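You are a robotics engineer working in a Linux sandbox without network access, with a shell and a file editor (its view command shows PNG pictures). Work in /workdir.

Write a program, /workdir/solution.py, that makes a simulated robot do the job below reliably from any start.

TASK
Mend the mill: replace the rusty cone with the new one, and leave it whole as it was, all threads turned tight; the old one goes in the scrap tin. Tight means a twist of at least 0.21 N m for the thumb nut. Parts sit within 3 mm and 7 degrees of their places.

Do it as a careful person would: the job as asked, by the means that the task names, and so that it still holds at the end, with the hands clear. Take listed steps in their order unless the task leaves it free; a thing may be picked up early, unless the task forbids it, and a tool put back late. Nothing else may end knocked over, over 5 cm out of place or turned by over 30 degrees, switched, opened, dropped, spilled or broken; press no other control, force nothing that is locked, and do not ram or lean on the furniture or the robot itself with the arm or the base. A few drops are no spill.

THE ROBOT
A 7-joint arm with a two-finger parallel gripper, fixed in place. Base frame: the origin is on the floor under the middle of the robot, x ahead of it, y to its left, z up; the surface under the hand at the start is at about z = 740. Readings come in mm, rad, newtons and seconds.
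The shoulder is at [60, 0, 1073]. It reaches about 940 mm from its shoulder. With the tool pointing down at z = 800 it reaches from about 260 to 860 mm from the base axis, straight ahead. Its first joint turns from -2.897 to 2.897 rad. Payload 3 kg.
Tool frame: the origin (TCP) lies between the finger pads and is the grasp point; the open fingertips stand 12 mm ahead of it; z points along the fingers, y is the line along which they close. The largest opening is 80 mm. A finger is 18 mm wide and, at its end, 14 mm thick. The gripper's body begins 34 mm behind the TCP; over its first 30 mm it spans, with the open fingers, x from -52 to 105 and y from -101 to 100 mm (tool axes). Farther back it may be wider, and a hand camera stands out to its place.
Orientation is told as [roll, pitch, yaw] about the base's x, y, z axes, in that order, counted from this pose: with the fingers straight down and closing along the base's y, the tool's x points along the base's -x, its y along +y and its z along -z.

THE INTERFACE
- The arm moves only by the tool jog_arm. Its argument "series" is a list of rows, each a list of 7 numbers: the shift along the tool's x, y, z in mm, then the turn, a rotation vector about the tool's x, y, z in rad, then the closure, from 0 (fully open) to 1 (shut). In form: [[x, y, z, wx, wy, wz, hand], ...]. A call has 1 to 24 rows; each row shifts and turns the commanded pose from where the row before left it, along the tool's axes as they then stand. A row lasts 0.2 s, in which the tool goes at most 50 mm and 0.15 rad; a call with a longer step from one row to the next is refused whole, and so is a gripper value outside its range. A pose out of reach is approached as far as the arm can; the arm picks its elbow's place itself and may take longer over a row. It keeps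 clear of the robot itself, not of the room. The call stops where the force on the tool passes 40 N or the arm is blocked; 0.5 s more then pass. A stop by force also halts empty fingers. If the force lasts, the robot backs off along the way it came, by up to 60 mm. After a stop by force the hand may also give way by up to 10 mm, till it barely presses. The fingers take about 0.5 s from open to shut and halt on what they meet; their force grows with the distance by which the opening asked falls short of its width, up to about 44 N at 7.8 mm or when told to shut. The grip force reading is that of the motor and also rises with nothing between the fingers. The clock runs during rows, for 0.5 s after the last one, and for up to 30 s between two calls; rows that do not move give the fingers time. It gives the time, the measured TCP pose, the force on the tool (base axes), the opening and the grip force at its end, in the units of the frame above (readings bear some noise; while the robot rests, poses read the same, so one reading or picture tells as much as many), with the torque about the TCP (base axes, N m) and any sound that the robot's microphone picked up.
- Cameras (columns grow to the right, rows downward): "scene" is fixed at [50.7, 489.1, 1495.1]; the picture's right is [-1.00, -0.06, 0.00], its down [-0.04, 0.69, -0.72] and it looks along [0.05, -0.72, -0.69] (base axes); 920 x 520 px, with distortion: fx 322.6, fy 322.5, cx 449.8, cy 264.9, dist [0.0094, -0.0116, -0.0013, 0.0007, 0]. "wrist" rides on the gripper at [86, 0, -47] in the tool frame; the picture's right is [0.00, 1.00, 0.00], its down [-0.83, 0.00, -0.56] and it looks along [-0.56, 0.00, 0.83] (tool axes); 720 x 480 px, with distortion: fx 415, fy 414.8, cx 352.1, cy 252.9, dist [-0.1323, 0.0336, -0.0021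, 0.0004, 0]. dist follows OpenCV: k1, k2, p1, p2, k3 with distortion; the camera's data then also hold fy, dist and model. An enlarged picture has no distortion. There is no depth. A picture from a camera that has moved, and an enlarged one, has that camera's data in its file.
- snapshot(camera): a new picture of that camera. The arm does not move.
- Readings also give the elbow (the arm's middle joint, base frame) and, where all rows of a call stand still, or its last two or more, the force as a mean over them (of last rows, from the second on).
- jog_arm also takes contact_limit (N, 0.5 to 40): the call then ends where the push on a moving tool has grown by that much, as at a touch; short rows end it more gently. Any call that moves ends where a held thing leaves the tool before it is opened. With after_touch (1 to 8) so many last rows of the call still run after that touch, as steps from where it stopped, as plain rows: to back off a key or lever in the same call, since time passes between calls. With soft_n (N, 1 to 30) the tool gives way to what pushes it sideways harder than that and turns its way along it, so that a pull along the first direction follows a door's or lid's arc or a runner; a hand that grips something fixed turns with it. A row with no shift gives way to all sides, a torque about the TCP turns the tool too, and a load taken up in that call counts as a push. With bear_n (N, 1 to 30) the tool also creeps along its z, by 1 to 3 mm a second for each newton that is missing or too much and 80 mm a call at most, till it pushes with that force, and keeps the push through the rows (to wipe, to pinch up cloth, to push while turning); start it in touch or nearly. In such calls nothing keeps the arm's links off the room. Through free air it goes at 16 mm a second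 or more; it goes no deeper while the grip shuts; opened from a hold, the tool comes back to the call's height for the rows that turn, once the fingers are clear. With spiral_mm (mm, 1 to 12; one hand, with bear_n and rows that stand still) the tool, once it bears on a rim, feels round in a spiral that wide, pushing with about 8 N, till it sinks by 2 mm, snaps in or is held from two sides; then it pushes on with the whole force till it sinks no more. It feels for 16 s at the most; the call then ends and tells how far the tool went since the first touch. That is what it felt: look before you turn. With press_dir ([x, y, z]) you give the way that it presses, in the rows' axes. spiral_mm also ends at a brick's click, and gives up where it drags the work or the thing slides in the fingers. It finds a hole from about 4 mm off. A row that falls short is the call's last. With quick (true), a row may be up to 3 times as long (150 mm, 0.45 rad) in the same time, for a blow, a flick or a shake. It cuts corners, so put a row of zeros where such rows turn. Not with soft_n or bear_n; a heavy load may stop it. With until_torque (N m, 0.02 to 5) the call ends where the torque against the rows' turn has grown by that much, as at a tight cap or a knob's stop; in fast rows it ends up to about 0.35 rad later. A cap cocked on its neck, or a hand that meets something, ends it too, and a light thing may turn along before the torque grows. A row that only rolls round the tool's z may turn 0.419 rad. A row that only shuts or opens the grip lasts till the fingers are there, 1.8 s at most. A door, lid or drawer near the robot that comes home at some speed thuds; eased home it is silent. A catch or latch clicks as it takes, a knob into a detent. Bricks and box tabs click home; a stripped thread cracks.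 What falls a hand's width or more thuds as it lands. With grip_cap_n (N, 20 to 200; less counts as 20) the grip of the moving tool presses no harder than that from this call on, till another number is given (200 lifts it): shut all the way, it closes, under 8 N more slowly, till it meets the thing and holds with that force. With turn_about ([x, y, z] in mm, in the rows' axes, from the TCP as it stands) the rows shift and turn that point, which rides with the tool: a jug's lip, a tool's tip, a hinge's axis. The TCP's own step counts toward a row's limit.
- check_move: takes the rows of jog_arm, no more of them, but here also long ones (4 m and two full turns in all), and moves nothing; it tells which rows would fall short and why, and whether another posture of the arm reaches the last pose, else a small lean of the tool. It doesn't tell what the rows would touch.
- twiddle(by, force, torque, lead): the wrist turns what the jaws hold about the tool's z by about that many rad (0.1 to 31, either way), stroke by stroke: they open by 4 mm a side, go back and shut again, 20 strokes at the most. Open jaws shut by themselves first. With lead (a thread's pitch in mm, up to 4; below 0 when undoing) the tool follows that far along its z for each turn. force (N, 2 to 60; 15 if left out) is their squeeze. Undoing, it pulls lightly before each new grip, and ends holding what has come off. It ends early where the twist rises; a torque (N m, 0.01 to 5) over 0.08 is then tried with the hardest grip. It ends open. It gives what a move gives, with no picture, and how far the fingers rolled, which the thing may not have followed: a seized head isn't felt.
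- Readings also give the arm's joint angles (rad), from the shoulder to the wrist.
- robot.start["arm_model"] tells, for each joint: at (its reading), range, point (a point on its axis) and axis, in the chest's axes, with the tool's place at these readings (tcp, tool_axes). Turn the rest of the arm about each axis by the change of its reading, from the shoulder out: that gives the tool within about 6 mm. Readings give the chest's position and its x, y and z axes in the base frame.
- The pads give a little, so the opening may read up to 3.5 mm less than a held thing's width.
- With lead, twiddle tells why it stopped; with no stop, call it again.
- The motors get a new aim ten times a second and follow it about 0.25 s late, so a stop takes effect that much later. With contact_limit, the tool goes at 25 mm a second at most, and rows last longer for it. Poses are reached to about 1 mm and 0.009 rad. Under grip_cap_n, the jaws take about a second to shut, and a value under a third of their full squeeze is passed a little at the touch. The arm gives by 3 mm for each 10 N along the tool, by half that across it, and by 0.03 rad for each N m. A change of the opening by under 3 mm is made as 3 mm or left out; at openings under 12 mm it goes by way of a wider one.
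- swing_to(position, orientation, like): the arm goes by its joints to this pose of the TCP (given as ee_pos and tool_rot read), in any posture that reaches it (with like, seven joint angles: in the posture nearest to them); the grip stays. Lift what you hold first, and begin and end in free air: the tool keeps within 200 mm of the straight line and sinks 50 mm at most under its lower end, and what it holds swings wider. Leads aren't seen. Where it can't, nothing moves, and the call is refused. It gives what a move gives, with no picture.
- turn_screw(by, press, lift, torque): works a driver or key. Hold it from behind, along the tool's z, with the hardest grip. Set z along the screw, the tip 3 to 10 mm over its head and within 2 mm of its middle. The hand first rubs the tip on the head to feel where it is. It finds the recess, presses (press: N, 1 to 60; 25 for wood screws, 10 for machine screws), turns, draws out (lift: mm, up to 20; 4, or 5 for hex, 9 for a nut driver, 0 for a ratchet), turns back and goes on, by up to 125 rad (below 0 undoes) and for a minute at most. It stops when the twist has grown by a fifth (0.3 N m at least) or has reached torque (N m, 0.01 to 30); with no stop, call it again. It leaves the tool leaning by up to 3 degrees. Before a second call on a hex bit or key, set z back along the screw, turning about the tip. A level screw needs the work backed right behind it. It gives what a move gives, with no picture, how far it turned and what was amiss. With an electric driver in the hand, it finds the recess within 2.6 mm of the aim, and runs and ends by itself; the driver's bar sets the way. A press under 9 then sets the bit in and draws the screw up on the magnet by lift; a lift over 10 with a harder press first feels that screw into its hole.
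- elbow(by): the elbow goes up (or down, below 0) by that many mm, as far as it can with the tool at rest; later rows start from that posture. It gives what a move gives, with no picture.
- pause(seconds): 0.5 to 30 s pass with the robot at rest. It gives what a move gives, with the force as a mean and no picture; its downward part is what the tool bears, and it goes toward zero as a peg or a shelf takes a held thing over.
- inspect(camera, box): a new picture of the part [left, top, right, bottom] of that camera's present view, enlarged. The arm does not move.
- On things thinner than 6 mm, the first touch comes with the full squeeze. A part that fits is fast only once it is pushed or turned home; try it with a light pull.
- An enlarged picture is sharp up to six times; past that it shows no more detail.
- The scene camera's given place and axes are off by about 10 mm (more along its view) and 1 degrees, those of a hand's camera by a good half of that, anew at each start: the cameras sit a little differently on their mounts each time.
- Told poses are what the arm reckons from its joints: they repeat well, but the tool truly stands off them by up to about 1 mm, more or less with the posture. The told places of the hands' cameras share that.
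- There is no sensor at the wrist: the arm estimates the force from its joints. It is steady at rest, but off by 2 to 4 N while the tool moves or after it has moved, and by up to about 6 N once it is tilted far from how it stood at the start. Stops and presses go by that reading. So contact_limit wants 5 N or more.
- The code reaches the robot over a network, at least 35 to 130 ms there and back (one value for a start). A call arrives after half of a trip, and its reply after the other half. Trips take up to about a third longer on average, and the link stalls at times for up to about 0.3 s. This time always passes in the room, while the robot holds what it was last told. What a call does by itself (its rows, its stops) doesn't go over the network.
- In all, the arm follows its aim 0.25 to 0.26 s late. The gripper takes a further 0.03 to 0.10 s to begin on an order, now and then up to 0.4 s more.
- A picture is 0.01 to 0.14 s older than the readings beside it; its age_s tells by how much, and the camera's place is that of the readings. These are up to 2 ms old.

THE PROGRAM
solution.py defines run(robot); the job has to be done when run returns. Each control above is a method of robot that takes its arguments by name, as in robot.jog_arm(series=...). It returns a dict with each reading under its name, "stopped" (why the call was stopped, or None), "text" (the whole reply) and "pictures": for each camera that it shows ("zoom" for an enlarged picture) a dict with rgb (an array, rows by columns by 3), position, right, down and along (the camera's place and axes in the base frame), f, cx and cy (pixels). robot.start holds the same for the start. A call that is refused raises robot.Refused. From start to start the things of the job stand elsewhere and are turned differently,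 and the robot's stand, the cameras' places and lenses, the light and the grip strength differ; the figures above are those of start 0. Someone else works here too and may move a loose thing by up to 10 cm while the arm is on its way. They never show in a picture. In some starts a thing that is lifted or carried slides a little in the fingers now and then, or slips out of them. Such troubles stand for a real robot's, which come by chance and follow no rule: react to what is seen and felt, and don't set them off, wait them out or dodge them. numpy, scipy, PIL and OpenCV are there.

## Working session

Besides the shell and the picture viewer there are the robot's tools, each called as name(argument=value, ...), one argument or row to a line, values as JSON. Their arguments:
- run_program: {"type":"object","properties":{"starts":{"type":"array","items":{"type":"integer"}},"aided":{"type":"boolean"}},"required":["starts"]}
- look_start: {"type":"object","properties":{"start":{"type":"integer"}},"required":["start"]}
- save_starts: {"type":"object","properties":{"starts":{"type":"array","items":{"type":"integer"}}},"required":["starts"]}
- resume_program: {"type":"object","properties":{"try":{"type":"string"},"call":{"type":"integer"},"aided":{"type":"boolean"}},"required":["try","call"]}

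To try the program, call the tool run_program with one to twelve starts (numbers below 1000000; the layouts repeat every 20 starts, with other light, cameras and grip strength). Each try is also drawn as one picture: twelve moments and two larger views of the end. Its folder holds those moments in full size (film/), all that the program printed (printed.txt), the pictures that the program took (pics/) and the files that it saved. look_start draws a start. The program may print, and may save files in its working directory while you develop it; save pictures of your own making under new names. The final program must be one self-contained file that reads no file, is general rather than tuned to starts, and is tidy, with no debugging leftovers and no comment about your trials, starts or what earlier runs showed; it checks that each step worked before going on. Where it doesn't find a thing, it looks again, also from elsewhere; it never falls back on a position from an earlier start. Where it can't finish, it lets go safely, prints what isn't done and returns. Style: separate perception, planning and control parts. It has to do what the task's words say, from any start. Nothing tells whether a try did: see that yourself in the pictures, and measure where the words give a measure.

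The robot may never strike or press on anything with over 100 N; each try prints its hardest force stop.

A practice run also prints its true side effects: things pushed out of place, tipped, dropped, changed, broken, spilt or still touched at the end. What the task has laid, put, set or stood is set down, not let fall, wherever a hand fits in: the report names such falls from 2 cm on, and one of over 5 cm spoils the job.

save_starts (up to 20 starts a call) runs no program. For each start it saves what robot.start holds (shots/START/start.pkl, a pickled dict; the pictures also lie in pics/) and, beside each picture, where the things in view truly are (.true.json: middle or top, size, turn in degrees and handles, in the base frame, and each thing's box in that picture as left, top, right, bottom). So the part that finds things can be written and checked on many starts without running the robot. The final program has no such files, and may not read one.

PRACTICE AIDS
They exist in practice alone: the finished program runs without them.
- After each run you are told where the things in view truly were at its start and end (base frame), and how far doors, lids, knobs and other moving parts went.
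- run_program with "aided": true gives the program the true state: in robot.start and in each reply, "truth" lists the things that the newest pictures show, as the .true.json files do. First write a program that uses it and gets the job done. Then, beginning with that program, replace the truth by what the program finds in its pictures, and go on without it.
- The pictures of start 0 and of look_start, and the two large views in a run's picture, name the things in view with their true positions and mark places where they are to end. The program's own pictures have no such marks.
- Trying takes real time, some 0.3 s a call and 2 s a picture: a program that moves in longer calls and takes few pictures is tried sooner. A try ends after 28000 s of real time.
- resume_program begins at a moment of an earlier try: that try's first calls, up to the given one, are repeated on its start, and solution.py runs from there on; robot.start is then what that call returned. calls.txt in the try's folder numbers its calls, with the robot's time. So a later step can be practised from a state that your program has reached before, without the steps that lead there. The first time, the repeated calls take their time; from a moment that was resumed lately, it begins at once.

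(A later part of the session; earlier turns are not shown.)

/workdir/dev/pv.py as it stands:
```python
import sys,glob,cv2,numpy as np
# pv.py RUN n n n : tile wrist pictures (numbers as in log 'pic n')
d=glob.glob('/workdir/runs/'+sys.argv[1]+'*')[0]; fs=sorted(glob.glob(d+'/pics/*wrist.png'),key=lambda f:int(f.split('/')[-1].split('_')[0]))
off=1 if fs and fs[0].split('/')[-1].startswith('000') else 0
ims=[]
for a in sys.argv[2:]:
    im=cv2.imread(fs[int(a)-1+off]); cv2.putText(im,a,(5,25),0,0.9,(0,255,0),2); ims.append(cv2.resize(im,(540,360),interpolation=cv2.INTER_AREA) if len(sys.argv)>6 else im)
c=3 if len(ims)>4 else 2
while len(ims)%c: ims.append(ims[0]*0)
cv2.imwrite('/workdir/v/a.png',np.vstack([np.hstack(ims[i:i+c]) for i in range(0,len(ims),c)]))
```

run_program(
  starts=[10,11,12,13,14,15,16,17,18,19],
  aided=true,
)

```text
start 10: the program ran to its end; ended at 761 s after 345 calls; force stops 0; side effects: none; picture: runs/028_start10/film.png
truly, at the start (base frame, mm): cone middle [669.0, -168.0, 752.0], turned 67.0 degrees; mill housing middle [660.0, 125.0, 814.0], turned -90.0 degrees; seed hopper middle [660.0, 125.0, 852.0], turned -90.0 degrees; hopper lid middle [660.0, 125.0, 886.0], turned -90.0 degrees; mill crank middle [660.0, 94.0, 915.0], turned -90.0 degrees; thumb nut middle [660.0, 125.0, 919.0], turned -90.0 degrees; scrap tin top [739.0, 283.0, 744.0], turned -104.0 degrees; pin cap middle [570.0, -253.0, 748.0], turned -90.0 degrees; red slider middle [605.0, -15.0, 753.0], turned -100.0 degrees; pin cap middle [640.0, -253.0, 748.0], turned -90.0 degrees; swivel cover middle [571.0, -320.0, 752.0], turned -90.0 degrees
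truly, at the end (base frame, mm): cone middle [660.0, 125.0, 805.0], turned 60.0 degrees; grinding ring middle [532.0, 90.0, 753.0], turned -69.0 degrees; mill housing middle [481.0, -54.0, 766.0], turned -90.0 degrees; feed worm middle [520.0, 47.0, 767.0], turned -105.0 degrees; seed hopper middle [481.0, 165.0, 768.0], turned -90.0 degrees; hopper lid middle [720.0, -34.0, 752.0], turned -105.0 degrees; mill crank middle [498.0, 425.0, 757.0], turned -48.0 degrees; thumb nut middle [579.0, 325.0, 749.0], turned -39.0 degrees; rusty cone middle [737.0, 285.0, 756.0], turned -45.0 degrees; scrap tin top [739.0, 283.0, 744.0], turned -104.0 degrees; red slider middle [605.0, -15.0, 753.0], turned -100.0 degrees; poppy mill middle [655.0, 125.0, 832.0], turned -90.0 degrees; swivel cover middle [425.0, 285.0, 752.0], turned -92.0 degrees; scrap tin middle [739.0, 283.0, 751.0], turned -104.0 degrees; pin cap middle [570.0, -253.0, 748.0], turned -90.0 degrees; mill leaflet middle [940.0, 49.0, 873.0], turned -87.0 degrees
Trying again: dropped.
Trying again: the hand has no room to take the grinding ring.
Trying again: the hand has no room to take the grinding ring.
Trying again: the hand has no room to take the grinding ring.
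Trying again: the hand has no room to take the grinding ring.
Trying again: the hand has no room to take the grinding ring.
Trying again: the hand has no room to take the grinding ring.
Trying again: the hand has no room to take the grinding ring.
Trying again: the hand has no room to take the grinding ring.
Stopped: the grinding ring is not seated. Not done: the grinding ring is not seated; the housing is not seated; the feed worm is not seated; the hopper is not seated; the lid is not seated; the crank is not seated; the thumb nut is not seated.

start 11: the program ran to its end; ended at 416 s after 140 calls; force stops 0; side effects: none; picture: runs/028_start11/film.png
truly, at the start (base frame, mm): cone middle [684.0, 62.0, 752.0], turned 69.0 degrees; mill housing middle [660.0, 225.0, 814.0], turned -90.0 degrees; seed hopper middle [660.0, 225.0, 852.0], turned -90.0 degrees; hopper lid middle [660.0, 225.0, 886.0], turned -90.0 degrees; mill crank middle [660.0, 194.0, 915.0], turned -90.0 degrees; thumb nut middle [660.0, 225.0, 919.0], turned -90.0 degrees; scrap tin top [671.0, 465.0, 744.0], turned -82.0 degrees; pin cap middle [570.0, -153.0, 748.0], turned -90.0 degrees; red slider middle [605.0, 85.0, 753.0], turned -100.0 degrees
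truly, at the end (base frame, mm): cone middle [684.0, 62.0, 752.0], turned 69.0 degrees; mill housing middle [660.0, 225.0, 814.0], turned -90.0 degrees; feed worm middle [660.0, 225.0, 845.0], turned -90.0 degrees; seed hopper middle [660.0, 225.0, 852.0], turned -90.0 degrees; hopper lid middle [530.0, 398.0, 770.0], turned -87.0 degrees; mill crank middle [543.0, 347.0, 757.0], turned -117.0 degrees; scrap tin top [671.0, 465.0, 744.0], turned -82.0 degrees; poppy mill middle [655.0, 225.0, 832.0], turned -90.0 degrees; red slider middle [605.0, 85.0, 753.0], turned -100.0 degrees; scrap tin middle [671.0, 465.0, 751.0], turned -82.0 degrees; swivel cover middle [425.0, 385.0, 752.0], turned -92.0 degrees; mill leaflet middle [883.0, 110.0, 873.0], turned -93.0 degrees
Trying again: dropped.
Trying again: dropped.
Stopped: the lid was not found. Not done: the rusty cone is not in the tin; the new cone is not seated; the lid is not seated; the crank is not seated; the thumb nut is not seated.

start 12: the program ran to its end; ended at 767 s after 335 calls; force stops 0; side effects: none; picture: runs/028_start12/film.png
truly, at the start (base frame, mm): cone middle [826.0, 128.0, 752.0], turned -168.0 degrees; mill housing middle [710.0, 125.0, 814.0], turned -90.0 degrees; seed hopper middle [710.0, 125.0, 852.0], turned -90.0 degrees; hopper lid middle [710.0, 125.0, 886.0], turned -90.0 degrees; mill crank middle [710.0, 94.0, 915.0], turned -90.0 degrees; thumb nut middle [710.0, 125.0, 919.0], turned -90.0 degrees; scrap tin top [696.0, 383.0, 744.0], turned -78.0 degrees
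truly, at the end (base frame, mm): cone middle [826.0, 128.0, 752.0], turned -168.0 degrees; grinding ring middle [429.0, 147.0, 753.0], turned -75.0 degrees; mill housing middle [612.0, -134.0, 766.0], turned -90.0 degrees; feed worm middle [550.0, -55.0, 767.0], turned -90.0 degrees; seed hopper middle [551.0, 44.0, 768.0], turned -90.0 degrees; hopper lid middle [549.0, 187.0, 752.0], turned -60.0 degrees; mill crank middle [709.0, -133.0, 757.0], turned -90.0 degrees; thumb nut middle [619.0, 263.0, 749.0], turned -72.0 degrees; rusty cone middle [695.0, 383.0, 756.0], turned -91.0 degrees; scrap tin top [696.0, 383.0, 744.0], turned -78.0 degrees; poppy mill middle [705.0, 125.0, 832.0], turned -90.0 degrees; mill leaflet middle [970.0, -10.0, 873.0], turned -90.0 degrees; red slider middle [655.0, -15.0, 753.0], turned -100.0 degrees; scrap tin middle [696.0, 383.0, 751.0], turned -78.0 degrees; pin cap middle [760.0, -253.0, 748.0], turned -90.0 degrees; pin cap middle [690.0, -253.0, 748.0], turned -90.0 degrees
Trying again: dropped.
Trying again: the hand has no room to take the new cone.
Trying again: the hand has no room to take the new cone.
Trying again: the hand has no room to take the new cone.
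Trying again: the hand has no room to take the new cone.
Trying again: the hand has no room to take the new cone.
Trying again: the hand has no room to take the new cone.
Trying again: the hand has no room to take the new cone.
Trying again: the hand has no room to take the new cone.
Stopped: the new cone is not seated. Not done: the new cone is not seated; the grinding ring is not seated; the housing is not seated; the feed worm is not seated; the hopper is not seated; the lid is not seated; the crank is not seated; the thumb nut is not seated.

start 13: the program ran to its end; ended at 2850 s after 806 calls; force stops 0; side effects: none; picture: runs/028_start13/film.png
truly, at the start (base frame, mm): cone middle [713.0, -62.0, 752.0], turned 127.0 degrees; mill housing middle [660.0, 75.0, 814.0], turned -90.0 degrees; seed hopper middle [660.0, 75.0, 852.0], turned -90.0 degrees; hopper lid middle [660.0, 75.0, 886.0], turned -90.0 degrees; mill crank middle [660.0, 44.0, 915.0], turned -90.0 degrees; thumb nut middle [660.0, 75.0, 919.0], turned -90.0 degrees; scrap tin top [714.0, 337.0, 744.0], turned -117.0 degrees; swivel cover middle [425.0, 235.0, 752.0], turned -92.0 degrees
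truly, at the end (base frame, mm): mill housing middle [660.0, 76.0, 814.0], turned -90.0 degrees; seed hopper middle [660.0, 77.0, 852.0], turned -90.0 degrees; hopper lid middle [660.0, 76.0, 886.0], turned -90.0 degrees; mill crank middle [659.0, 45.0, 915.0], turned -94.0 degrees; thumb nut middle [660.0, 75.0, 919.0], turned 137.0 degrees; rusty cone middle [716.0, 337.0, 756.0], turned -31.0 degrees; scrap tin top [714.0, 337.0, 744.0], turned -117.0 degrees; poppy mill middle [655.0, 75.0, 832.0], turned -90.0 degrees; red slider middle [605.0, -65.0, 753.0], turned -100.0 degrees; mill leaflet middle [946.0, -19.0, 873.0], turned -91.0 degrees; scrap tin middle [714.0, 337.0, 751.0], turned -117.0 degrees; swivel cover middle [425.0, 235.0, 752.0], turned -92.0 degrees
Trying again: dropped.
Trying again: dropped.
Trying again: dropped.
The mill is mended and the rusty cone is in the scrap tin.

start 14: the program ran to its end; ended at 1368 s after 689 calls; force stops 0; side effects: none; picture: runs/028_start14/film.png
truly, at the start (base frame, mm): cone middle [780.0, -23.0, 752.0], turned 140.0 degrees; mill housing middle [660.0, 75.0, 814.0], turned -90.0 degrees; seed hopper middle [660.0, 75.0, 852.0], turned -90.0 degrees; hopper lid middle [660.0, 75.0, 886.0], turned -90.0 degrees; mill crank middle [660.0, 44.0, 915.0], turned -90.0 degrees; thumb nut middle [660.0, 75.0, 919.0], turned -90.0 degrees; scrap tin top [726.0, 257.0, 744.0], turned -114.0 degrees; swivel cover middle [425.0, 235.0, 752.0], turned -92.0 degrees
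truly, at the end (base frame, mm): 
Trying again: dropped.
solution.py:1158: RuntimeWarning: invalid value encountered in arccos
  yield 3 * np.arccos(min(pose[2, 2], 1)) + gap / 12, lean, np.array([*-part.middle(pose)[:2], gap - foot])
Trying again: dropped.
Trying again: the new cone has left the fingers.
Trying again: the arm was stopped in row 5: the arm was blocked (upper arm on something outside); the commanded pose is now the measured one.
Trying again: the arm was stopped in row 3: the arm was blocked (upper arm on something outside); the commanded pose is now the measured one.
Trying again: dropped.
Trying again: the thumb nut does not go down the shaft.
Trying again: the thumb nut does not go down the shaft.
Trying again: the thumb nut does not go down the shaft.
Trying again: the arm was stopped in row 6: the held thing left the tool; the commanded pose is now the measured one.
Stopped: the thumb nut is not seated. Not done: the thumb nut is not seated.

start 15: the program ran to its end; ended at 2967 s after 879 calls; force stops 0; side effects: poppymill nut on the floor; picture: runs/028_start15/film.png
truly, at the start (base frame, mm): cone middle [773.0, -89.0, 752.0], turned -91.0 degrees; mill housing middle [710.0, 75.0, 814.0], turned -90.0 degrees; seed hopper middle [710.0, 75.0, 852.0], turned -90.0 degrees; hopper lid middle [710.0, 75.0, 886.0], turned -90.0 degrees; mill crank middle [710.0, 44.0, 915.0], turned -90.0 degrees; thumb nut middle [710.0, 75.0, 919.0], turned -90.0 degrees; scrap tin top [790.0, 342.0, 744.0], turned -62.0 degrees; swivel cover middle [475.0, 235.0, 752.0], turned -92.0 degrees
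truly, at the end (base frame, mm): mill housing middle [710.0, 76.0, 814.0], turned -93.0 degrees; seed hopper middle [710.0, 76.0, 852.0], turned -88.0 degrees; hopper lid middle [710.0, 76.0, 886.0], turned -87.0 degrees; mill crank middle [710.0, 43.0, 912.0], turned -90.0 degrees; rusty cone middle [790.0, 342.0, 756.0], turned -47.0 degrees; scrap tin top [790.0, 342.0, 744.0], turned -62.0 degrees; swivel cover middle [475.0, 235.0, 752.0], turned -92.0 degrees
Trying again: dropped.
Trying again: dropped.
Trying again: dropped.
Trying again: the thumb nut does not get tight.
Stopped: the thumb nut was not found. Not done: the thumb nut is not seated.

start 16: the program ran to its end; ended at 1284 s after 696 calls; force stops 0; side effects: none; picture: runs/028_start16/film.png
truly, at the start (base frame, mm): cone middle [741.0, 174.0, 752.0], turned 7.0 degrees; mill housing middle [660.0, 325.0, 814.0], turned -90.0 degrees; seed hopper middle [660.0, 325.0, 852.0], turned -90.0 degrees; hopper lid middle [660.0, 325.0, 886.0], turned -90.0 degrees; mill crank middle [660.0, 294.0, 915.0], turned -90.0 degrees; thumb nut middle [660.0, 325.0, 919.0], turned -90.0 degrees; scrap tin top [642.0, 535.0, 744.0], turned -121.0 degrees
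truly, at the end (base frame, mm): 
Trying again: dropped.
solution.py:1158: RuntimeWarning: invalid value encountered in arccos
  yield 3 * np.arccos(min(pose[2, 2], 1)) + gap / 12, lean, np.array([*-part.middle(pose)[:2], gap - foot])
Trying again: the arm was stopped in row 9: the held thing left the tool; the commanded pose is now the measured one.
Trying again: the fingers missed the crank.
Trying again: the arm was stopped in row 6: the held thing left the tool; the commanded pose is now the measured one.
Trying again: dropped.
Trying again: the arm was stopped in row 5: the held thing left the tool; the commanded pose is now the measured one.
Trying again: the arm was stopped in row 6: the held thing left the tool; the commanded pose is now the measured one.
Trying again: the arm was stopped in row 6: the held thing left the tool; the commanded pose is now the measured one.
Trying again: the arm was stopped in row 5: the held thing left the tool; the commanded pose is now the measured one.
Trying again: the hand has no room to take the hopper.
Trying again: the hand has no room to take the hopper.
Trying again: the hand has no room to take the hopper.
Trying again: the hand has no room to take the hopper.
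Trying again: the hand has no room to take the hopper.
Trying again: the hand has no room to take the hopper.
Stopped: the hopper is not seated. Not done: the hopper is not seated; the lid is not seated; the crank is not seated; the thumb nut is not seated.

start 17: the program ran to its end; ended at 1533 s after 685 calls; force stops 0; side effects: none; picture: runs/028_start17/film.png
truly, at the start (base frame, mm): cone middle [770.0, 57.0, 752.0], turned 43.0 degrees; mill housing middle [660.0, 175.0, 814.0], turned -90.0 degrees; seed hopper middle [660.0, 175.0, 852.0], turned -90.0 degrees; hopper lid middle [660.0, 175.0, 886.0], turned -90.0 degrees; mill crank middle [660.0, 144.0, 915.0], turned -90.0 degrees; thumb nut middle [660.0, 175.0, 919.0], turned -90.0 degrees; scrap tin top [632.0, 452.0, 744.0], turned -120.0 degrees; swivel cover middle [425.0, 335.0, 752.0], turned -92.0 degrees
truly, at the end (base frame, mm): mill housing middle [661.0, 175.0, 814.0], turned -90.0 degrees; seed hopper middle [661.0, 176.0, 852.0], turned -90.0 degrees; hopper lid middle [660.0, 175.0, 886.0], turned -90.0 degrees; mill crank middle [660.0, 143.0, 912.0], turned -90.0 degrees; thumb nut middle [587.0, 399.0, 755.0], turned -136.0 degrees; rusty cone middle [631.0, 454.0, 756.0], turned -60.0 degrees; scrap tin top [633.0, 453.0, 744.0], turned -120.0 degrees; scrap tin middle [633.0, 453.0, 751.0], turned -120.0 degrees; swivel cover middle [425.0, 335.0, 752.0], turned -92.0 degrees; poppy mill middle [655.0, 175.0, 832.0], turned -90.0 degrees; red slider middle [605.0, 35.0, 753.0], turned -100.0 degrees; mill leaflet middle [933.0, 187.0, 873.0], turned -89.0 degrees
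Trying again: dropped.
Trying again: dropped.
Trying again: dropped.
Trying again: the thumb nut does not get tight.
Trying again: the hand has no room to take the thumb nut.
Trying again: the hand has no room to take the thumb nut.
Trying again: the hand has no room to take the thumb nut.
Trying again: the hand has no room to take the thumb nut.
Trying again: the hand has no room to take the thumb nut.
Trying again: the hand has no room to take the thumb nut.
Trying again: the hand has no room to take the thumb nut.
Stopped: the thumb nut is not seated. Not done: the thumb nut is not seated.

start 18: the program ran to its end; ended at 548 s after 178 calls; force stops 0; side effects: none; picture: runs/028_start18/film.png
truly, at the start (base frame, mm): cone middle [676.0, 59.0, 752.0], turned -137.0 degrees; mill housing middle [660.0, 175.0, 814.0], turned -90.0 degrees; seed hopper middle [660.0, 175.0, 852.0], turned -90.0 degrees; hopper lid middle [660.0, 175.0, 886.0], turned -90.0 degrees; mill crank middle [660.0, 144.0, 915.0], turned -90.0 degrees; thumb nut middle [660.0, 175.0, 919.0], turned -90.0 degrees; scrap tin top [630.0, 442.0, 744.0], turned -95.0 degrees; swivel cover middle [425.0, 335.0, 752.0], turned -92.0 degrees
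truly, at the end (base frame, mm): cone middle [676.0, 59.0, 752.0], turned -137.0 degrees; mill housing middle [660.0, 175.0, 814.0], turned -90.0 degrees; feed worm middle [660.0, 175.0, 845.0], turned -90.0 degrees; seed hopper middle [660.0, 175.0, 852.0], turned -90.0 degrees; hopper lid middle [600.0, 380.0, 765.0], turned -80.0 degrees; mill crank middle [658.0, -83.0, 757.0], turned -93.0 degrees; thumb nut middle [560.0, 316.0, 749.0], turned 84.0 degrees; scrap tin top [630.0, 442.0, 744.0], turned -95.0 degrees; scrap tin middle [630.0, 442.0, 751.0], turned -95.0 degrees; poppy mill middle [655.0, 175.0, 832.0], turned -90.0 degrees; swivel cover middle [425.0, 335.0, 752.0], turned -92.0 degrees; red slider middle [605.0, 35.0, 753.0], turned -100.0 degrees; mill leaflet middle [875.0, 57.0, 873.0], turned -91.0 degrees
Trying again: dropped.
Trying again: the hand has no room to take the lid.
Trying again: the hand has no room to take the lid.
Trying again: the hand has no room to take the lid.
Trying again: the hand has no room to take the lid.
Trying again: the hand has no room to take the lid.
Trying again: the hand has no room to take the lid.
Trying again: the hand has no room to take the lid.
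Stopped: the lid is not on the table. Not done: the rusty cone is not in the tin; the new cone is not seated; the lid is not seated; the crank is not seated; the thumb nut is not seated.

start 19: the program ran to its end; ended at 1398 s after 748 calls; force stops 0; side effects: none; picture: runs/028_start19/film.png
truly, at the start (base frame, mm): cone middle [669.0, -94.0, 752.0], turned 179.0 degrees; mill housing middle [660.0, 75.0, 814.0], turned -90.0 degrees; seed hopper middle [660.0, 75.0, 852.0], turned -90.0 degrees; hopper lid middle [660.0, 75.0, 886.0], turned -90.0 degrees; mill crank middle [660.0, 44.0, 915.0], turned -90.0 degrees; thumb nut middle [660.0, 75.0, 919.0], turned -90.0 degrees; scrap tin top [838.0, 270.0, 744.0], turned -83.0 degrees
truly, at the end (base frame, mm): mill housing middle [660.0, 76.0, 814.0], turned -90.0 degrees; seed hopper middle [660.0, 75.0, 852.0], turned -90.0 degrees; hopper lid middle [659.0, 75.0, 886.0], turned -92.0 degrees; mill crank middle [660.0, 43.0, 912.0], turned -90.0 degrees; thumb nut middle [620.0, 234.0, 749.0], turned 170.0 degrees; rusty cone middle [840.0, 271.0, 756.0], turned -31.0 degrees; scrap tin top [838.0, 270.0, 744.0], turned -83.0 degrees; poppy mill middle [655.0, 75.0, 832.0], turned -90.0 degrees; swivel cover middle [425.0, 235.0, 752.0], turned -92.0 degrees; scrap tin middle [838.0, 270.0, 751.0], turned -83.0 degrees; red slider middle [605.0, -65.0, 753.0], turned -100.0 degrees; mill leaflet middle [887.0, -34.0, 873.0], turned -96.0 degrees
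Trying again: dropped.
Trying again: dropped.
Trying again: the fingers missed the housing.
Trying again: dropped.
Trying again: the thumb nut does not go down the shaft.
Trying again: the thumb nut does not go down the shaft.
Trying again: the thumb nut does not go down the shaft.
Trying again: the thumb nut does not go down the shaft.
Stopped: the thumb nut is not seated. Not done: the thumb nut is not seated.
```

```bash
cd /workdir; for d in runs/028_*; do echo "--- $(basename $d)"; grep -E 'DROP|recognise|changes' $d/log.txt | grep -v "crank True pics 4 " | cut -c8-200 | sed 's/  */ /g; s/ on the table//; s/recognise/R/; s/pics //' | head -${N:-11}; done | head -75
```

```text
--- 028_start10
#185 DROP grinding ring [531.3 89.4 967.1]
#192 changes grinding ring pic 36 ref 9 [(530, 88, 752)] true [532.0, 90.0, 753.0]
#203 R grinding ring True 37 3 spot [530.5 88.8 752.7] true [532.0, 90.0, 753.0] 0 -69.0 sup [88. 86. 86.] err [-0.7 -0. -0.3] tilt 0/0 yaw -69.0/0
#275 R grinding ring True 49 3 spot [531.3 90. 752.7] true [532.0, 90.0, 753.0] 0 -69.0 sup [89. 86. 86.] err [-0.7 0. -0.3] tilt 0/0 yaw -69.0/0
#286 R grinding ring True 52 3 spot [531.4 90. 752.7] true [532.0, 90.0, 753.0] 0 -69.0 sup [89. 86. 87.] err [-0.7 -0. -0.3] tilt 0/0 yaw -69.0/0
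#297 R grinding ring True 55 3 spot [531.4 90. 752.7] true [532.0, 90.0, 753.0] 0 -69.0 sup [89. 86. 86.] err [-0.7 0.1 -0.3] tilt 0/0 yaw -69.0/0
#308 R grinding ring True 58 3 spot [531.3 90.1 752.7] true [532.0, 90.0, 753.0] 0 -69.0 sup [89. 87. 87.] err [-0.6 -0.2 -0.3] tilt 0/0 yaw -69.0/0
#319 R grinding ring True 61 3 spot [531.5 89.8 752.7] true [532.0, 90.0, 753.0] 0 -69.0 sup [89. 87. 87.] err [-0.6 -0.2 -0.3] tilt 0/0 yaw -69.0/0
#330 R grinding ring True 64 3 spot [531.5 89.8 752.7] true [532.0, 90.0, 753.0] 0 -69.0 sup [89. 88. 85.] err [-0.8 -0.1 -0.3] tilt 0/0 yaw -69.0/0
#341 R grinding ring True 67 3 spot [531.3 89.9 752.7] true [532.0, 90.0, 753.0] 0 -69.0 sup [89. 86. 86.] err [-0.6 -0.2 -0.3] tilt 0/0 yaw -69.0/0
--- 028_start11
#71 DROP crank [571. 339.6 949.4]
#77 changes crank pic 16 ref 7 [(545, 339, 751)] true [543.0, 347.0, 757.0]
#86 R crank True 17 3 spot [545.8 339.9 751.2] true [543.0, 347.0, 757.0] 0 -117.0 sup [72. 65. 68.] err [ 0.3 0.5 -0.7] tilt 0/0 yaw -117.0/-118
#99 DROP lid [527.4 395.1 955. ]
#105 changes lid pic 22 ref 2 [] true [530.0, 398.0, 770.0]
#108 changes lid pic 23 ref 7 [] true [530.0, 398.0, 770.0]
#111 changes lid pic 24 ref 8 [] true [530.0, 398.0, 770.0]
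#114 changes lid pic 25 ref 9 [] true [530.0, 398.0, 770.0]
#117 changes lid pic 26 ref 1 [] true [530.0, 398.0, 770.0]
#120 changes lid pic 27 ref 6 [(513, 387, 751)] true [530.0, 398.0, 770.0]
#129 R lid False 28 3 spot [513.2 387.8 751.5] true [530.0, 398.0, 770.0] 0 -87.0
--- 028_start12
#48 DROP thumb nut [609. 265.1 827.1]
#54 changes thumb nut pic 12 ref 2 [(618, 261, 748)] true [619.0, 263.0, 749.0]
#63 R thumb nut True 13 3 spot [618.8 261.9 748.9] true [619.0, 263.0, 749.0] 0 -72.0 sup [81. 77. 81.] err [-0.4 0.2 0.3] tilt 0/0 yaw -72.0/0
#241 R new cone True 45 3 spot [825.6 128.7 752.4] true [826.0, 128.0, 752.0] 0 -168.0 sup [41. 49. 49.] err [-0.9 0.3 0.3] tilt 0/0 yaw -168.0/0
#256 R new cone True 48 3 spot [825.1 128.3 752.4] true [826.0, 128.0, 752.0] 0 -168.0 sup [41. 48. 51.] err [-0.7 0.2 0.3] tilt 0/0 yaw -168.0/0
#271 R new cone True 51 3 spot [825.3 128.2 752.4] true [826.0, 128.0, 752.0] 0 -168.0 sup [44. 48. 47.] err [-0.5 0.3 0.3] tilt 0/0 yaw -168.0/0
#286 R new cone True 54 3 spot [825.5 128.3 752.4] true [826.0, 128.0, 752.0] 0 -168.0 sup [43. 47. 50.] err [-0.8 0.4 0.3] tilt 0/0 yaw -168.0/0
#301 R new cone True 57 3 spot [825.2 128.4 752.4] true [826.0, 128.0, 752.0] 0 -168.0 sup [44. 47. 52.] err [-0.7 0.8 0.3] tilt 0/0 yaw -168.0/0
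#316 R new cone True 60 3 spot [825.3 128.8 752.4] true [826.0, 128.0, 752.0] 0 -168.0 sup [43. 48. 48.] err [-0.7 0.2 0.3] tilt 0/0 yaw -168.0/0
#331 R new cone True 63 3 spot [825.3 128.2 752.4] true [826.0, 128.0, 752.0] 0 -168.0 sup [43. 49. 50.] err [-0.4 0.3 0.3] tilt 0/0 yaw -168.0/0
--- 028_start13
#71 DROP crank [ 639.1 -152. 901.8]
#77 changes crank pic 16 ref 4 [(622, -200, 751)] true [614.0, -224.0, 751.0]
#86 R crank True 17 3 spot [ 622.6 -200. 751.3] true [614.0, -224.0, 751.0] 90 -82.0 sup [58. 48. 58.] err [ 0.5 -0.1 0.3] tilt 90/90 yaw -82.0/-81
#112 R crank True 22 3 spot [460.3 16.3 757.9] true [470.0, 16.0, 757.0] 0 -95.0 sup [73. 74. 77.] err [-0.3 0.3 -0.5] tilt 0/0 yaw -95.0/-95
#125 DROP lid [655.1 3.1 955.6]
#131 changes lid pic 27 ref 5 [] true [656.0, -91.0, 752.0]
#134 changes lid pic 28 ref 4 [(661, -88, 751), (647, -59, 751)] true [656.0, -91.0, 752.0]
#143 R lid True 29 3 spot [661.9 -88.6 751.6] true [656.0, -91.0, 752.0] 0 -90.0 sup [81. 69. 68.] err [-0.8 0.6 -0.5] tilt 0/0 yaw -90.0/0
#157 DROP hopper [ 500.3 -124.5 926.5]
#163 changes hopper pic 34 ref 3 [(507, -124, 767)] true [500.0, -125.0, 768.0]
#172 R hopper True 35 3 spot [ 507.8 -124.4 767.5] true [500.0, -125.0, 768.0] 0 -90.0 sup [74. 73. 74.] err [ 0.3 0.8 -0.5] tilt 0/0 yaw -90.0/0
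--- 028_start14
#48 DROP thumb nut [579.9 253.8 867. ]
#55 changes thumb nut pic 12 ref 2 [(583, 254, 748)] true [583.0, 256.0, 749.0]
#64 R thumb nut True 13 3 spot [583.2 254.9 748.2] true [583.0, 256.0, 749.0] 0 -56.0 sup [69. 68. 68.] err [-0.4 -1.2 -1.2] tilt 0/180 yaw -56.0/0
#89 R thumb nut True 18 3 spot [458.6 55. 754.7] true [467.0, 54.0, 755.0] 90 -165.0 sup [46. 52. 45.] err [-0.3 0.5 -0.6] tilt 90/90 yaw -165.0/-165
#241 DROP grinding ring [438.6 -18.2 965.8]
#247 changes grinding ring pic 47 ref 3 [(439, -20, 752), (419, 217, 752), (476, 88, 752)] true None
#256 R grinding ring True 48 3 spot [439.3 -20.2 752.7] sup [91. 94. 93.] 
#487 R crank True 85 3 spot [578.1 316.5 756.8] true [660.0, 43.0, 912.0] 8 -90.0 sup [78. 69. 76.] err [ -82.3 273.1 -155.4] tilt 8/0 yaw -90.0/-47 OLD
#503 R crank True 88 3 spot [577.8 316. 756.8] true [660.0, 43.0, 912.0] 8 -90.0 sup [78. 69. 77.] err [ -82.1 273.2 -155.4] tilt 8/0 yaw -90.0/-47 OLD
#513 DROP crank [556.4 338.6 861.5]
#519 changes crank pic 92 ref 2 [(530, 355, 751)] true [660.0, 43.0, 912.0]
--- 028_start15
#71 DROP crank [ 611.5 -153.1 834.1]
#77 changes crank pic 16 ref 3 [(539, -133, 752)] true [534.0, -125.0, 751.0]
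#86 R crank True 17 3 spot [ 540. -133.6 752.5] true [534.0, -125.0, 751.0] 90 -134.0 sup [58. 56. 58.] err [ 0.5 -0.6 1.5] tilt 90/90 yaw -134.0/-134
#261 DROP new cone [756.2 -43. 955.6]
#268 changes new cone pic 50 ref 4 [] true [752.0, -47.0, 752.0]
#271 changes new cone pic 51 ref 5 [(752, -42, 752)] true [752.0, -47.0, 752.0]
#282 R new cone True 52 3 spot [752.1 -42.3 752.7] true [752.0, -47.0, 752.0] 0 -92.0 sup [31. 50. 54.] err [ 0.2 -1.1 0.6] tilt 0/0 yaw -92.0/0
#502 DROP thumb nut [666.4 222.3 950.1]
#508 changes thumb nut pic 88 ref 1 [(667, 221, 749)] true [666.0, 224.0, 749.0]
#517 R thumb nut True 89 3 spot [668. 221.4 749.2] true [666.0, 224.0, 749.0] 0 120.0 sup [79. 75. 78.] err [ 0.9 -1.3 0.6] tilt 0/0 yaw 120.0/0
#567 R crank True 97 3 spot [710.5 74.2 914.1] true [707.0, 45.0, 915.0] 0 -97.0 sup [59. 60. 65.] on the shaft err [-0. -1.2 1.3] tilt 0/1 yaw -97.0/-97
--- 028_start16
#48 DROP thumb nut [519.1 423.9 916.2]
#54 changes thumb nut pic 12 ref 2 [(519, 408, 748)] true [520.0, 424.0, 913.0]
#63 R thumb nut True 13 3 spot [519.5 408.5 748.8] true [520.0, 424.0, 913.0] 1 108.0 sup [66. 70. 83.] err [ -1. -13.1 -164.6] tilt 1/180 yaw 108.0/0 OLD
#88 R thumb nut True 18 3 spot [499.9 325.3 757.9] true [504.0, 303.0, 749.0] 180 -175.0 sup [63. 70. 71.] err [-0.8 -0.6 -0.6] tilt 180/180 yaw -175.0/0
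```

```bash
cd /workdir; cat > dev/ev.sh <<'EOF'
#!/bin/bash
# ev.sh RUN FROMCALL TOCALL [pattern] : compact events
grep -v '     \. ' /workdir/runs/$1*/log.txt | awk -v a=$2 -v b=$3 '{n=substr($2,2)+0} n>=a && n<=b' | grep -E "${4:-.}" | cut -c8- | sed 's/  */ /g; s/ on the table//; s/recognise/R/; s/pics //; s/confirm/C/; s/thumb //g; s/Trying again: //; s/\[ /[/g; s/ yaw [^ ]*$//; s/spot \[[^]]*\] //' | cut -c1-${W:-150}
EOF
cat > dev/mv.sh <<'EOF'
#!/bin/bash
# mv.sh RUN FROMCALL TOCALL : moves
awk -v a=$2 -v b=$3 '{n=substr($2,2)+0} n>=a && n<=b' /workdir/runs/$1*/log.txt | cut -c8- | sed "s/  */ /g; s/ \. jog_arm//; s/{'contact_limit': \([0-9]*\).0}/L\1/; s/{'grip_cap_n': \([0-9]*\).0}/G\1/; s/, /,/g; s/stopped in row/row/; s/the force on the tool changed.*/TOUCH/; s/'press_dir[^]]*\]//" | cut -c1-${W:-170}
EOF
chmod +x dev/*.sh; grep -h "crank error" runs/028*/log.txt | awk '{printf "%s ", $NF}'; echo; dev/ev.sh 028_start19 470 750 'DROP|R |recog|PRINT|crank error|work_in|bring|held thumb'; echo; dev/ev.sh 028_start17 480 640 'DROP|recog|PRINT|crank error|work_in|bring|held thumb|confirm thumb'
```

```text
-5.8 -5.1 -7.6 -3.0 -6.3 -5.6 -5.0 
#512 == bring hopper seated
#538 == bring lid seated
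#558 == work_in [660.1 75.5 895.2 1.6 -0. 0. ]
#564 == bring crank seated
#590 == bring nut seated
#600 held nut pic 111 moved [-0.6 -0.2 -1. ] sup 0.70 err [0.4 -0.7 0.5] tilt 180/0 yaw 4.0/-165 | nominal err [0.3 0.3 -0.1] 
#606 held nut pic 112 moved [0. 0.1 0.1] sup 0.67 err [0.1 -0.3 0.6] tilt 180/0 yaw 4.0/-165 | nominal err [-0.1 0.6 0. ] 
#623 held nut pic 115 moved [-0. 0.3 -0.1] sup 0.70 err [0.1 0.5 0.9] tilt 180/0 yaw 4.0/-165 | nominal err [-0.2 0.3 0.8] 
#628 held nut pic 116 moved [0.1 -0. 0.2] sup 0.93 err [-0.2 0.5 1. ] tilt 180/0 yaw 169.0/-0 | nominal err [0. 0.6 1.1] 
#632 == work_in [660.1 74.9 928.8 1.8 -0. 0. ]
#634 PRINT the nut does not go down the shaft.
#640 held nut pic 117 moved [-0. 0. -0.1] sup 0.95 err [-0.7 1.4 0.3] tilt 180/0 yaw 169.0/0 | nominal err [-0.3 1.4 0.2] 
#656 held nut pic 120 moved [-0.3 0.1 -0.6] sup 0.85 err [-0.5 1.7 0.5] tilt 180/0 yaw 169.0/0 | nominal err [-0.2 1.4 -0.1] 
#661 held nut pic 121 moved [0.1 0.2 0.3] sup 0.91 err [-0.6 1.3 1. ] tilt 180/0 yaw 169.0/-0 | nominal err [-0.2 1.3 0.6] 
#665 == work_in [659.9 75.1 929.8 1.8 0. -0. ]
#667 PRINT the nut does not go down the shaft.
#673 held nut pic 122 moved [-0. 0.2 -0.1] sup 0.92 err [-0.8 1.4 0.9] tilt 180/0 yaw 169.0/0 | nominal err [-0.4 1.1 0.2] 
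#689 held nut pic 125 moved [-0.4 -0. -0.7] sup 0.83 err [-0.4 1.3 0.5] tilt 180/0 yaw 169.0/0 | nominal err [-0.4 0.9 -0.2] 
#694 held nut pic 126 moved [-0.1 -0.1 -0.1] sup 0.91 err [-0.2 1.5 0.1] tilt 180/0 yaw 169.0/0 | nominal err [-0.1 1.1 -0.7] 
#698 == work_in [660.1 75.9 930.4 1.8 0. 0. ]
#700 PRINT the nut does not go down the shaft.
#706 held nut pic 127 moved [-0.1 0.1 -0.3] sup 0.87 err [-0.2 1.5 0.6] tilt 180/0 yaw 169.0/0 | nominal err [0.1 1. -0.4] 
#722 held nut pic 130 moved [-0.4 0.2 -0.7] sup 0.81 err [0.3 1.4 0.6] tilt 180/0 yaw 169.0/-0 | nominal err [0.6 1.1 -0.2] 
#727 held nut pic 131 moved [0.1 -0.1 0.2] sup 0.93 err [-0.7 0.7 0.3] tilt 180/0 yaw 169.0/-0 | nominal err [-0.5 0.4 -0.2] 
#731 == work_in [659.8 76.4 929. 1.8 0. 0. ]
#733 PRINT the nut does not go down the shaft.
#741 held nut pic 132 moved [0. -0. 0.] sup 0.92 err [0.1 0.8 1.2] tilt 180/0 yaw 170.0/0 | nominal err [0.4 0.5 0.4] 
#748 PRINT Stopped: the nut is not seated. Not done: the nut is not seated.

#501 == bring crank seated
#516 DROP crank [669.8 57.3 950.8]
#517 PRINT dropped.
#531 R crank True 93 3 true [669.0, 45.0, 757.0] 0 -93.0 sup [55. 54. 62.] err [0.1 0.3 -0.4] tilt 0/0
#554 == bring nut seated
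#557 C nut True pic 99 [539.7 355.4 739.6] sup 0.79 err [-0.3 0.4 -0.4] tilt 0/0
#564 held nut pic 100 moved [5.1 0.2 -6.1] sup 0.72 err [-0.3 -4.7 5.6] tilt 0/0 yaw -51.0/40 | nominal err [0.3 0.4 -0.5] 
#569 held nut pic 101 moved [-5.6 0.2 5.7] sup 0.79 err [0.3 0.6 0.4] tilt 0/0 yaw -91.0/0 | nominal err [0.3 -0. 0.1] 
#589 PRINT the nut does not get tight.
#594 C nut False pic 102 [659.7 175.4 917.1] sup 0.10 on the shaft err [72.7 -223.6 171.1] tilt 90/0
#603 R nut False 103 3 true [587.0, 399.0, 755.0] 90 -136.0
#615 R nut True 107 3 true [587.0, 399.0, 755.0] 90 -136.0 sup [64. 58. 70.] err [0.5 0.2 -0.6] tilt 90/90
#615 PRINT the hand has no room to take the nut.
#626 R nut True 110 3 true [587.0, 399.0, 755.0] 90 -136.0 sup [63. 58. 69.] err [0.4 0. -0.6] tilt 90/90
#626 PRINT the hand has no room to take the nut.
#637 R nut True 113 3 true [587.0, 399.0, 755.0] 90 -136.0 sup [61. 58. 70.] err [0.2 -0. -0.6] tilt 90/90
#637 PRINT the hand has no room to take the nut.
```

```bash
cd /workdir; dev/mv.sh 028_start17 561 590 | grep -v held; echo; grep -n "screw_on" runs/028_start15/log.txt; dev/ev.sh 028_start15 575 760 'DROP|recog|PRINT|crank error|work_in|bring|held thumb|confirm thumb' | head -24; python3 dev/pv.py 028_start17 100 101
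```

```text
#561 5 L9 [539.1,355.8,761.4] [0.002,-0.001,1.49] F [0.6,0.0,1.5] w 48.2 g 0.0 
#562 4 L9 [540.4,354.8,754.0] [0.002,-0.001,1.49] F [0.8,-1.1,0.0] w 48.2 g 0.1 
#563 2 G30 [540.3,354.8,753.9] [0.002,-0.001,1.49] F [0.9,-1.2,0.0] w 29.0 g 30.5 
#565 6 L14 [539.3,355.2,778.9] [0.002,-0.001,1.49] F [-1.2,0.5,-1.3] w 29.0 g 30.5 
#565 == seat
#567 7 [539.7,355.2,949.0] [0.002,-0.001,1.49] F [1.2,0.3,-0.9] w 29.0 g 30.5 
#568 9 [660.9,174.6,959.5] [0.0,0.002,0.791] F [-0.1,-0.7,-1.8] w 29.0 g 30.5 
#569 confirm mill True pic 101 [660. 175.3 739.6] sup 0.54 0.3 
#571 2 [656.3,171.0,954.8] [0.0,0.002,0.791] F [-0.5,1.0,-0.6] w 29.0 g 30.8 
#572 4 L9 [655.5,171.2,946.7] [0.007,-0.005,0.79] F [0.4,-1.5,-1.0] w 29.0 g 30.7 
#573 8 L6 [655.2,171.1,938.2] [0.007,-0.005,0.79] F [0.6,0.0,0.4] w 29.0 g 30.4 
#573 == screw_on [655.7 171. 926.7 0.8 -0. 0. ]
#574 7 L6 [655.3,171.0,936.9] [0.007,-0.005,0.79] F [-0.2,-1.2,1.1] w 29.0 g 30.6 row 6: TOUCH
#575 2 G200 [655.3,171.0,936.9] [0.007,-0.005,0.79] F [0.3,-1.1,0.7] w 42.0 g 0.1 thud
#576 4 L9 [659.8,175.1,930.6] [0.0,0.002,0.791] F [0.4,-1.0,-0.2] w 42.0 g 0.1 
#577 . twiddle 0 {'by': 31,'lead': 1.25,'force': 20,'torque': 0.35} [658.7,174.3,929.0] [-0.005,-0.002,-2.507] F [-0.1,-1.1,1.6] w 14.4 g 0.1 12.252 
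#578 2 G200 [658.7,174.3,929.0] [-0.005,-0.002,-2.507] F [-0.1,-1.1,1.5] w 42.4 g 0.0 
#579 2 L9 [659.8,174.2,928.9] [-0.005,-0.002,-2.507] F [0.3,0.5,-0.9] w 42.4 g 0.0 
#580 . twiddle 0 {'by': 31,'lead': 1.25,'force': 20,'torque': 0.35} [659.7,174.9,929.2] [0.005,-0.002,-0.265] F [1.3,1.1,-0.3] w 14.2 g 0.2 16.581 
#581 2 G200 [659.7,174.9,929.1] [0.005,-0.002,-0.265] F [1.3,1.2,-0.4] w 42.2 g 0.0 
#582 2 L9 [659.6,175.1,928.9] [-0.002,0.002,-0.267] F [0.0,0.2,0.2] w 42.2 g 0.0 
#583 . twiddle 0 {'by': 31,'lead': 1.25,'force': 20,'torque': 0.35} [659.8,174.7,928.8] [0.0,0.014,0.616] F [2.0,-0.1,0.7] w 14.3 g 0.0 it turns too hard,or the strokes s
#584 2 G200 [659.8,174.7,928.8] [0.0,0.014,0.616] F [2.0,0.0,0.8] w 42.2 g 0.1 
#585 2 L9 [660.0,175.5,928.9] [0.003,0.002,0.616] F [0.3,-0.2,-0.6] w 42.2 g 0.0 
#586 . twiddle 0 {'by': 31,'lead': 1.25,'force': 20,'torque': 0.35} [659.8,174.8,928.9] [0.0,-0.002,-2.03] F [-0.7,-0.5,-0.3] w 14.4 g 0.2 18.326 
#587 2 G200 [659.8,174.8,928.9] [0.0,-0.002,-2.03] F [-0.7,-0.4,-0.4] w 42.4 g 0.1 
#588 2 L9 [661.2,174.5,928.8] [0.0,-0.003,-2.03] F [1.0,-0.5,0.3] w 42.4 g 0.0 
#589 . twiddle 0 {'by': 31,'lead': 1.25,'force': 20,'torque': 0.35} [660.1,174.9,928.1] [0.0,-0.003,-0.991] F [1.5,-0.1,-0.3] w 14.4 g 0.0 it turns too hard,or the stroke
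#589 PRINT Trying again: the thumb nut does not get tight.
#589 == recover
#590 . pause 0 {'seconds': 1.5} [660.1,174.9,928.1] [0.0,-0.003,-0.991] F [1.4,0.0,-0.3] w 14.4 g 0.1 

520:1047.7 #534 == screw_on [709.9  74.1 922.    1.3  -0.    0. ]
609:1542.1 #620 == screw_on [710.1  75.  921.7  -1.   -0.   -0. ]
711:2066.0 #720 == screw_on [710.4  74.8 922.1  -1.   -0.    0. ]
798:2536.6 #805 == screw_on [702.   73.3 926.7   0.3  -0.   -0. ]
#584 held nut pic 101 moved [-9.1 -0.6 6.1] sup 0.50 err [-7.2 -5.8 -5.5] tilt 0/0 yaw -63.0/160 | nominal err [0.2 -0.4 0.6] 
#589 held nut pic 102 moved [-0.1 -0. -0.3] sup 0.60 err [-9.5 -1.2 -5.8] tilt 0/0 yaw -93.0/130 | nominal err [-0.4 -0.2 0.1] 
#596 C nut True pic 103 [650.8 273.7 740.6] sup 0.76 err [0.8 -0.3 0.6] tilt 0/0
#596 == bring crank seated
#600 == bring nut seated
#603 C nut True pic 105 [650.5 273.9 740.6] sup 0.76 err [0.5 -0.1 0.6] tilt 0/0
#610 held nut pic 106 moved [-6.1 -0.3 3.7] sup 0.59 err [2.3 -5.6 -2.9] tilt 0/0 yaw -93.0/130 | nominal err [0.1 0.1 0.8] 
#615 held nut pic 107 moved [0.1 0.1 0.2] sup 0.60 err [2.8 -6.1 -3.4] tilt 0/0 yaw -86.0/134 | nominal err [0.1 -0.7 0.4] 
#619 == work_in [710.4 74.9 930.2 -1. -0. -0. ]
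#635 C nut True pic 108 [710.8 74.5 909.7] sup 0.73 seated err [0.8 -0.5 -0.3] tilt 0/0
#641 C nut True pic 110 [710.4 73.9 909.8] sup 0.71 seated err [0.4 -1.1 -0.2] tilt 0/0
#650 R crank True 111 3 true [707.0, 44.0, 915.0] 0 -96.0 sup [58. 61. 65.] on the shaft err [0.3 -0.8 0.9] tilt 0/0
#650 crank error -5.6
#650 == bring nut
#653 C nut True pic 114 [710.6 74. 910.4] sup 0.79 seated err [0.6 -1. 0.4] tilt 0/0
#685 held nut pic 115 moved [-7.9 0.1 5.9] sup 0.45 err [-5.2 -5.6 -4.4] tilt 0/0 yaw 29.0/162 | nominal err [0.7 -0.3 1.5] 
#690 held nut pic 116 moved [0.1 0.2 0.2] sup 0.54 err [-6.9 -2. -4.1] tilt 0/0 yaw -1.0/132 | nominal err [0.8 -0.1 2.1] 
#697 C nut True pic 117 [650.3 273.8 740.6] sup 0.75 err [0.3 -0.2 0.6] tilt 0/0
#697 == bring crank seated
#701 == bring nut seated
#704 C nut True pic 119 [649.8 273.9 740.6] sup 0.76 err [-0.2 -0.1 0.6] tilt 0/0
#711 held nut pic 120 NONE | nominal err [0.1 0. 0.5] 
#716 held nut pic 121 NONE | nominal err [-0.3 -0.3 0.8] 
#735 C nut True pic 122 [710.7 74.7 909.9] sup 0.72 seated err [0.7 -0.3 -0.1] tilt 0/0
```

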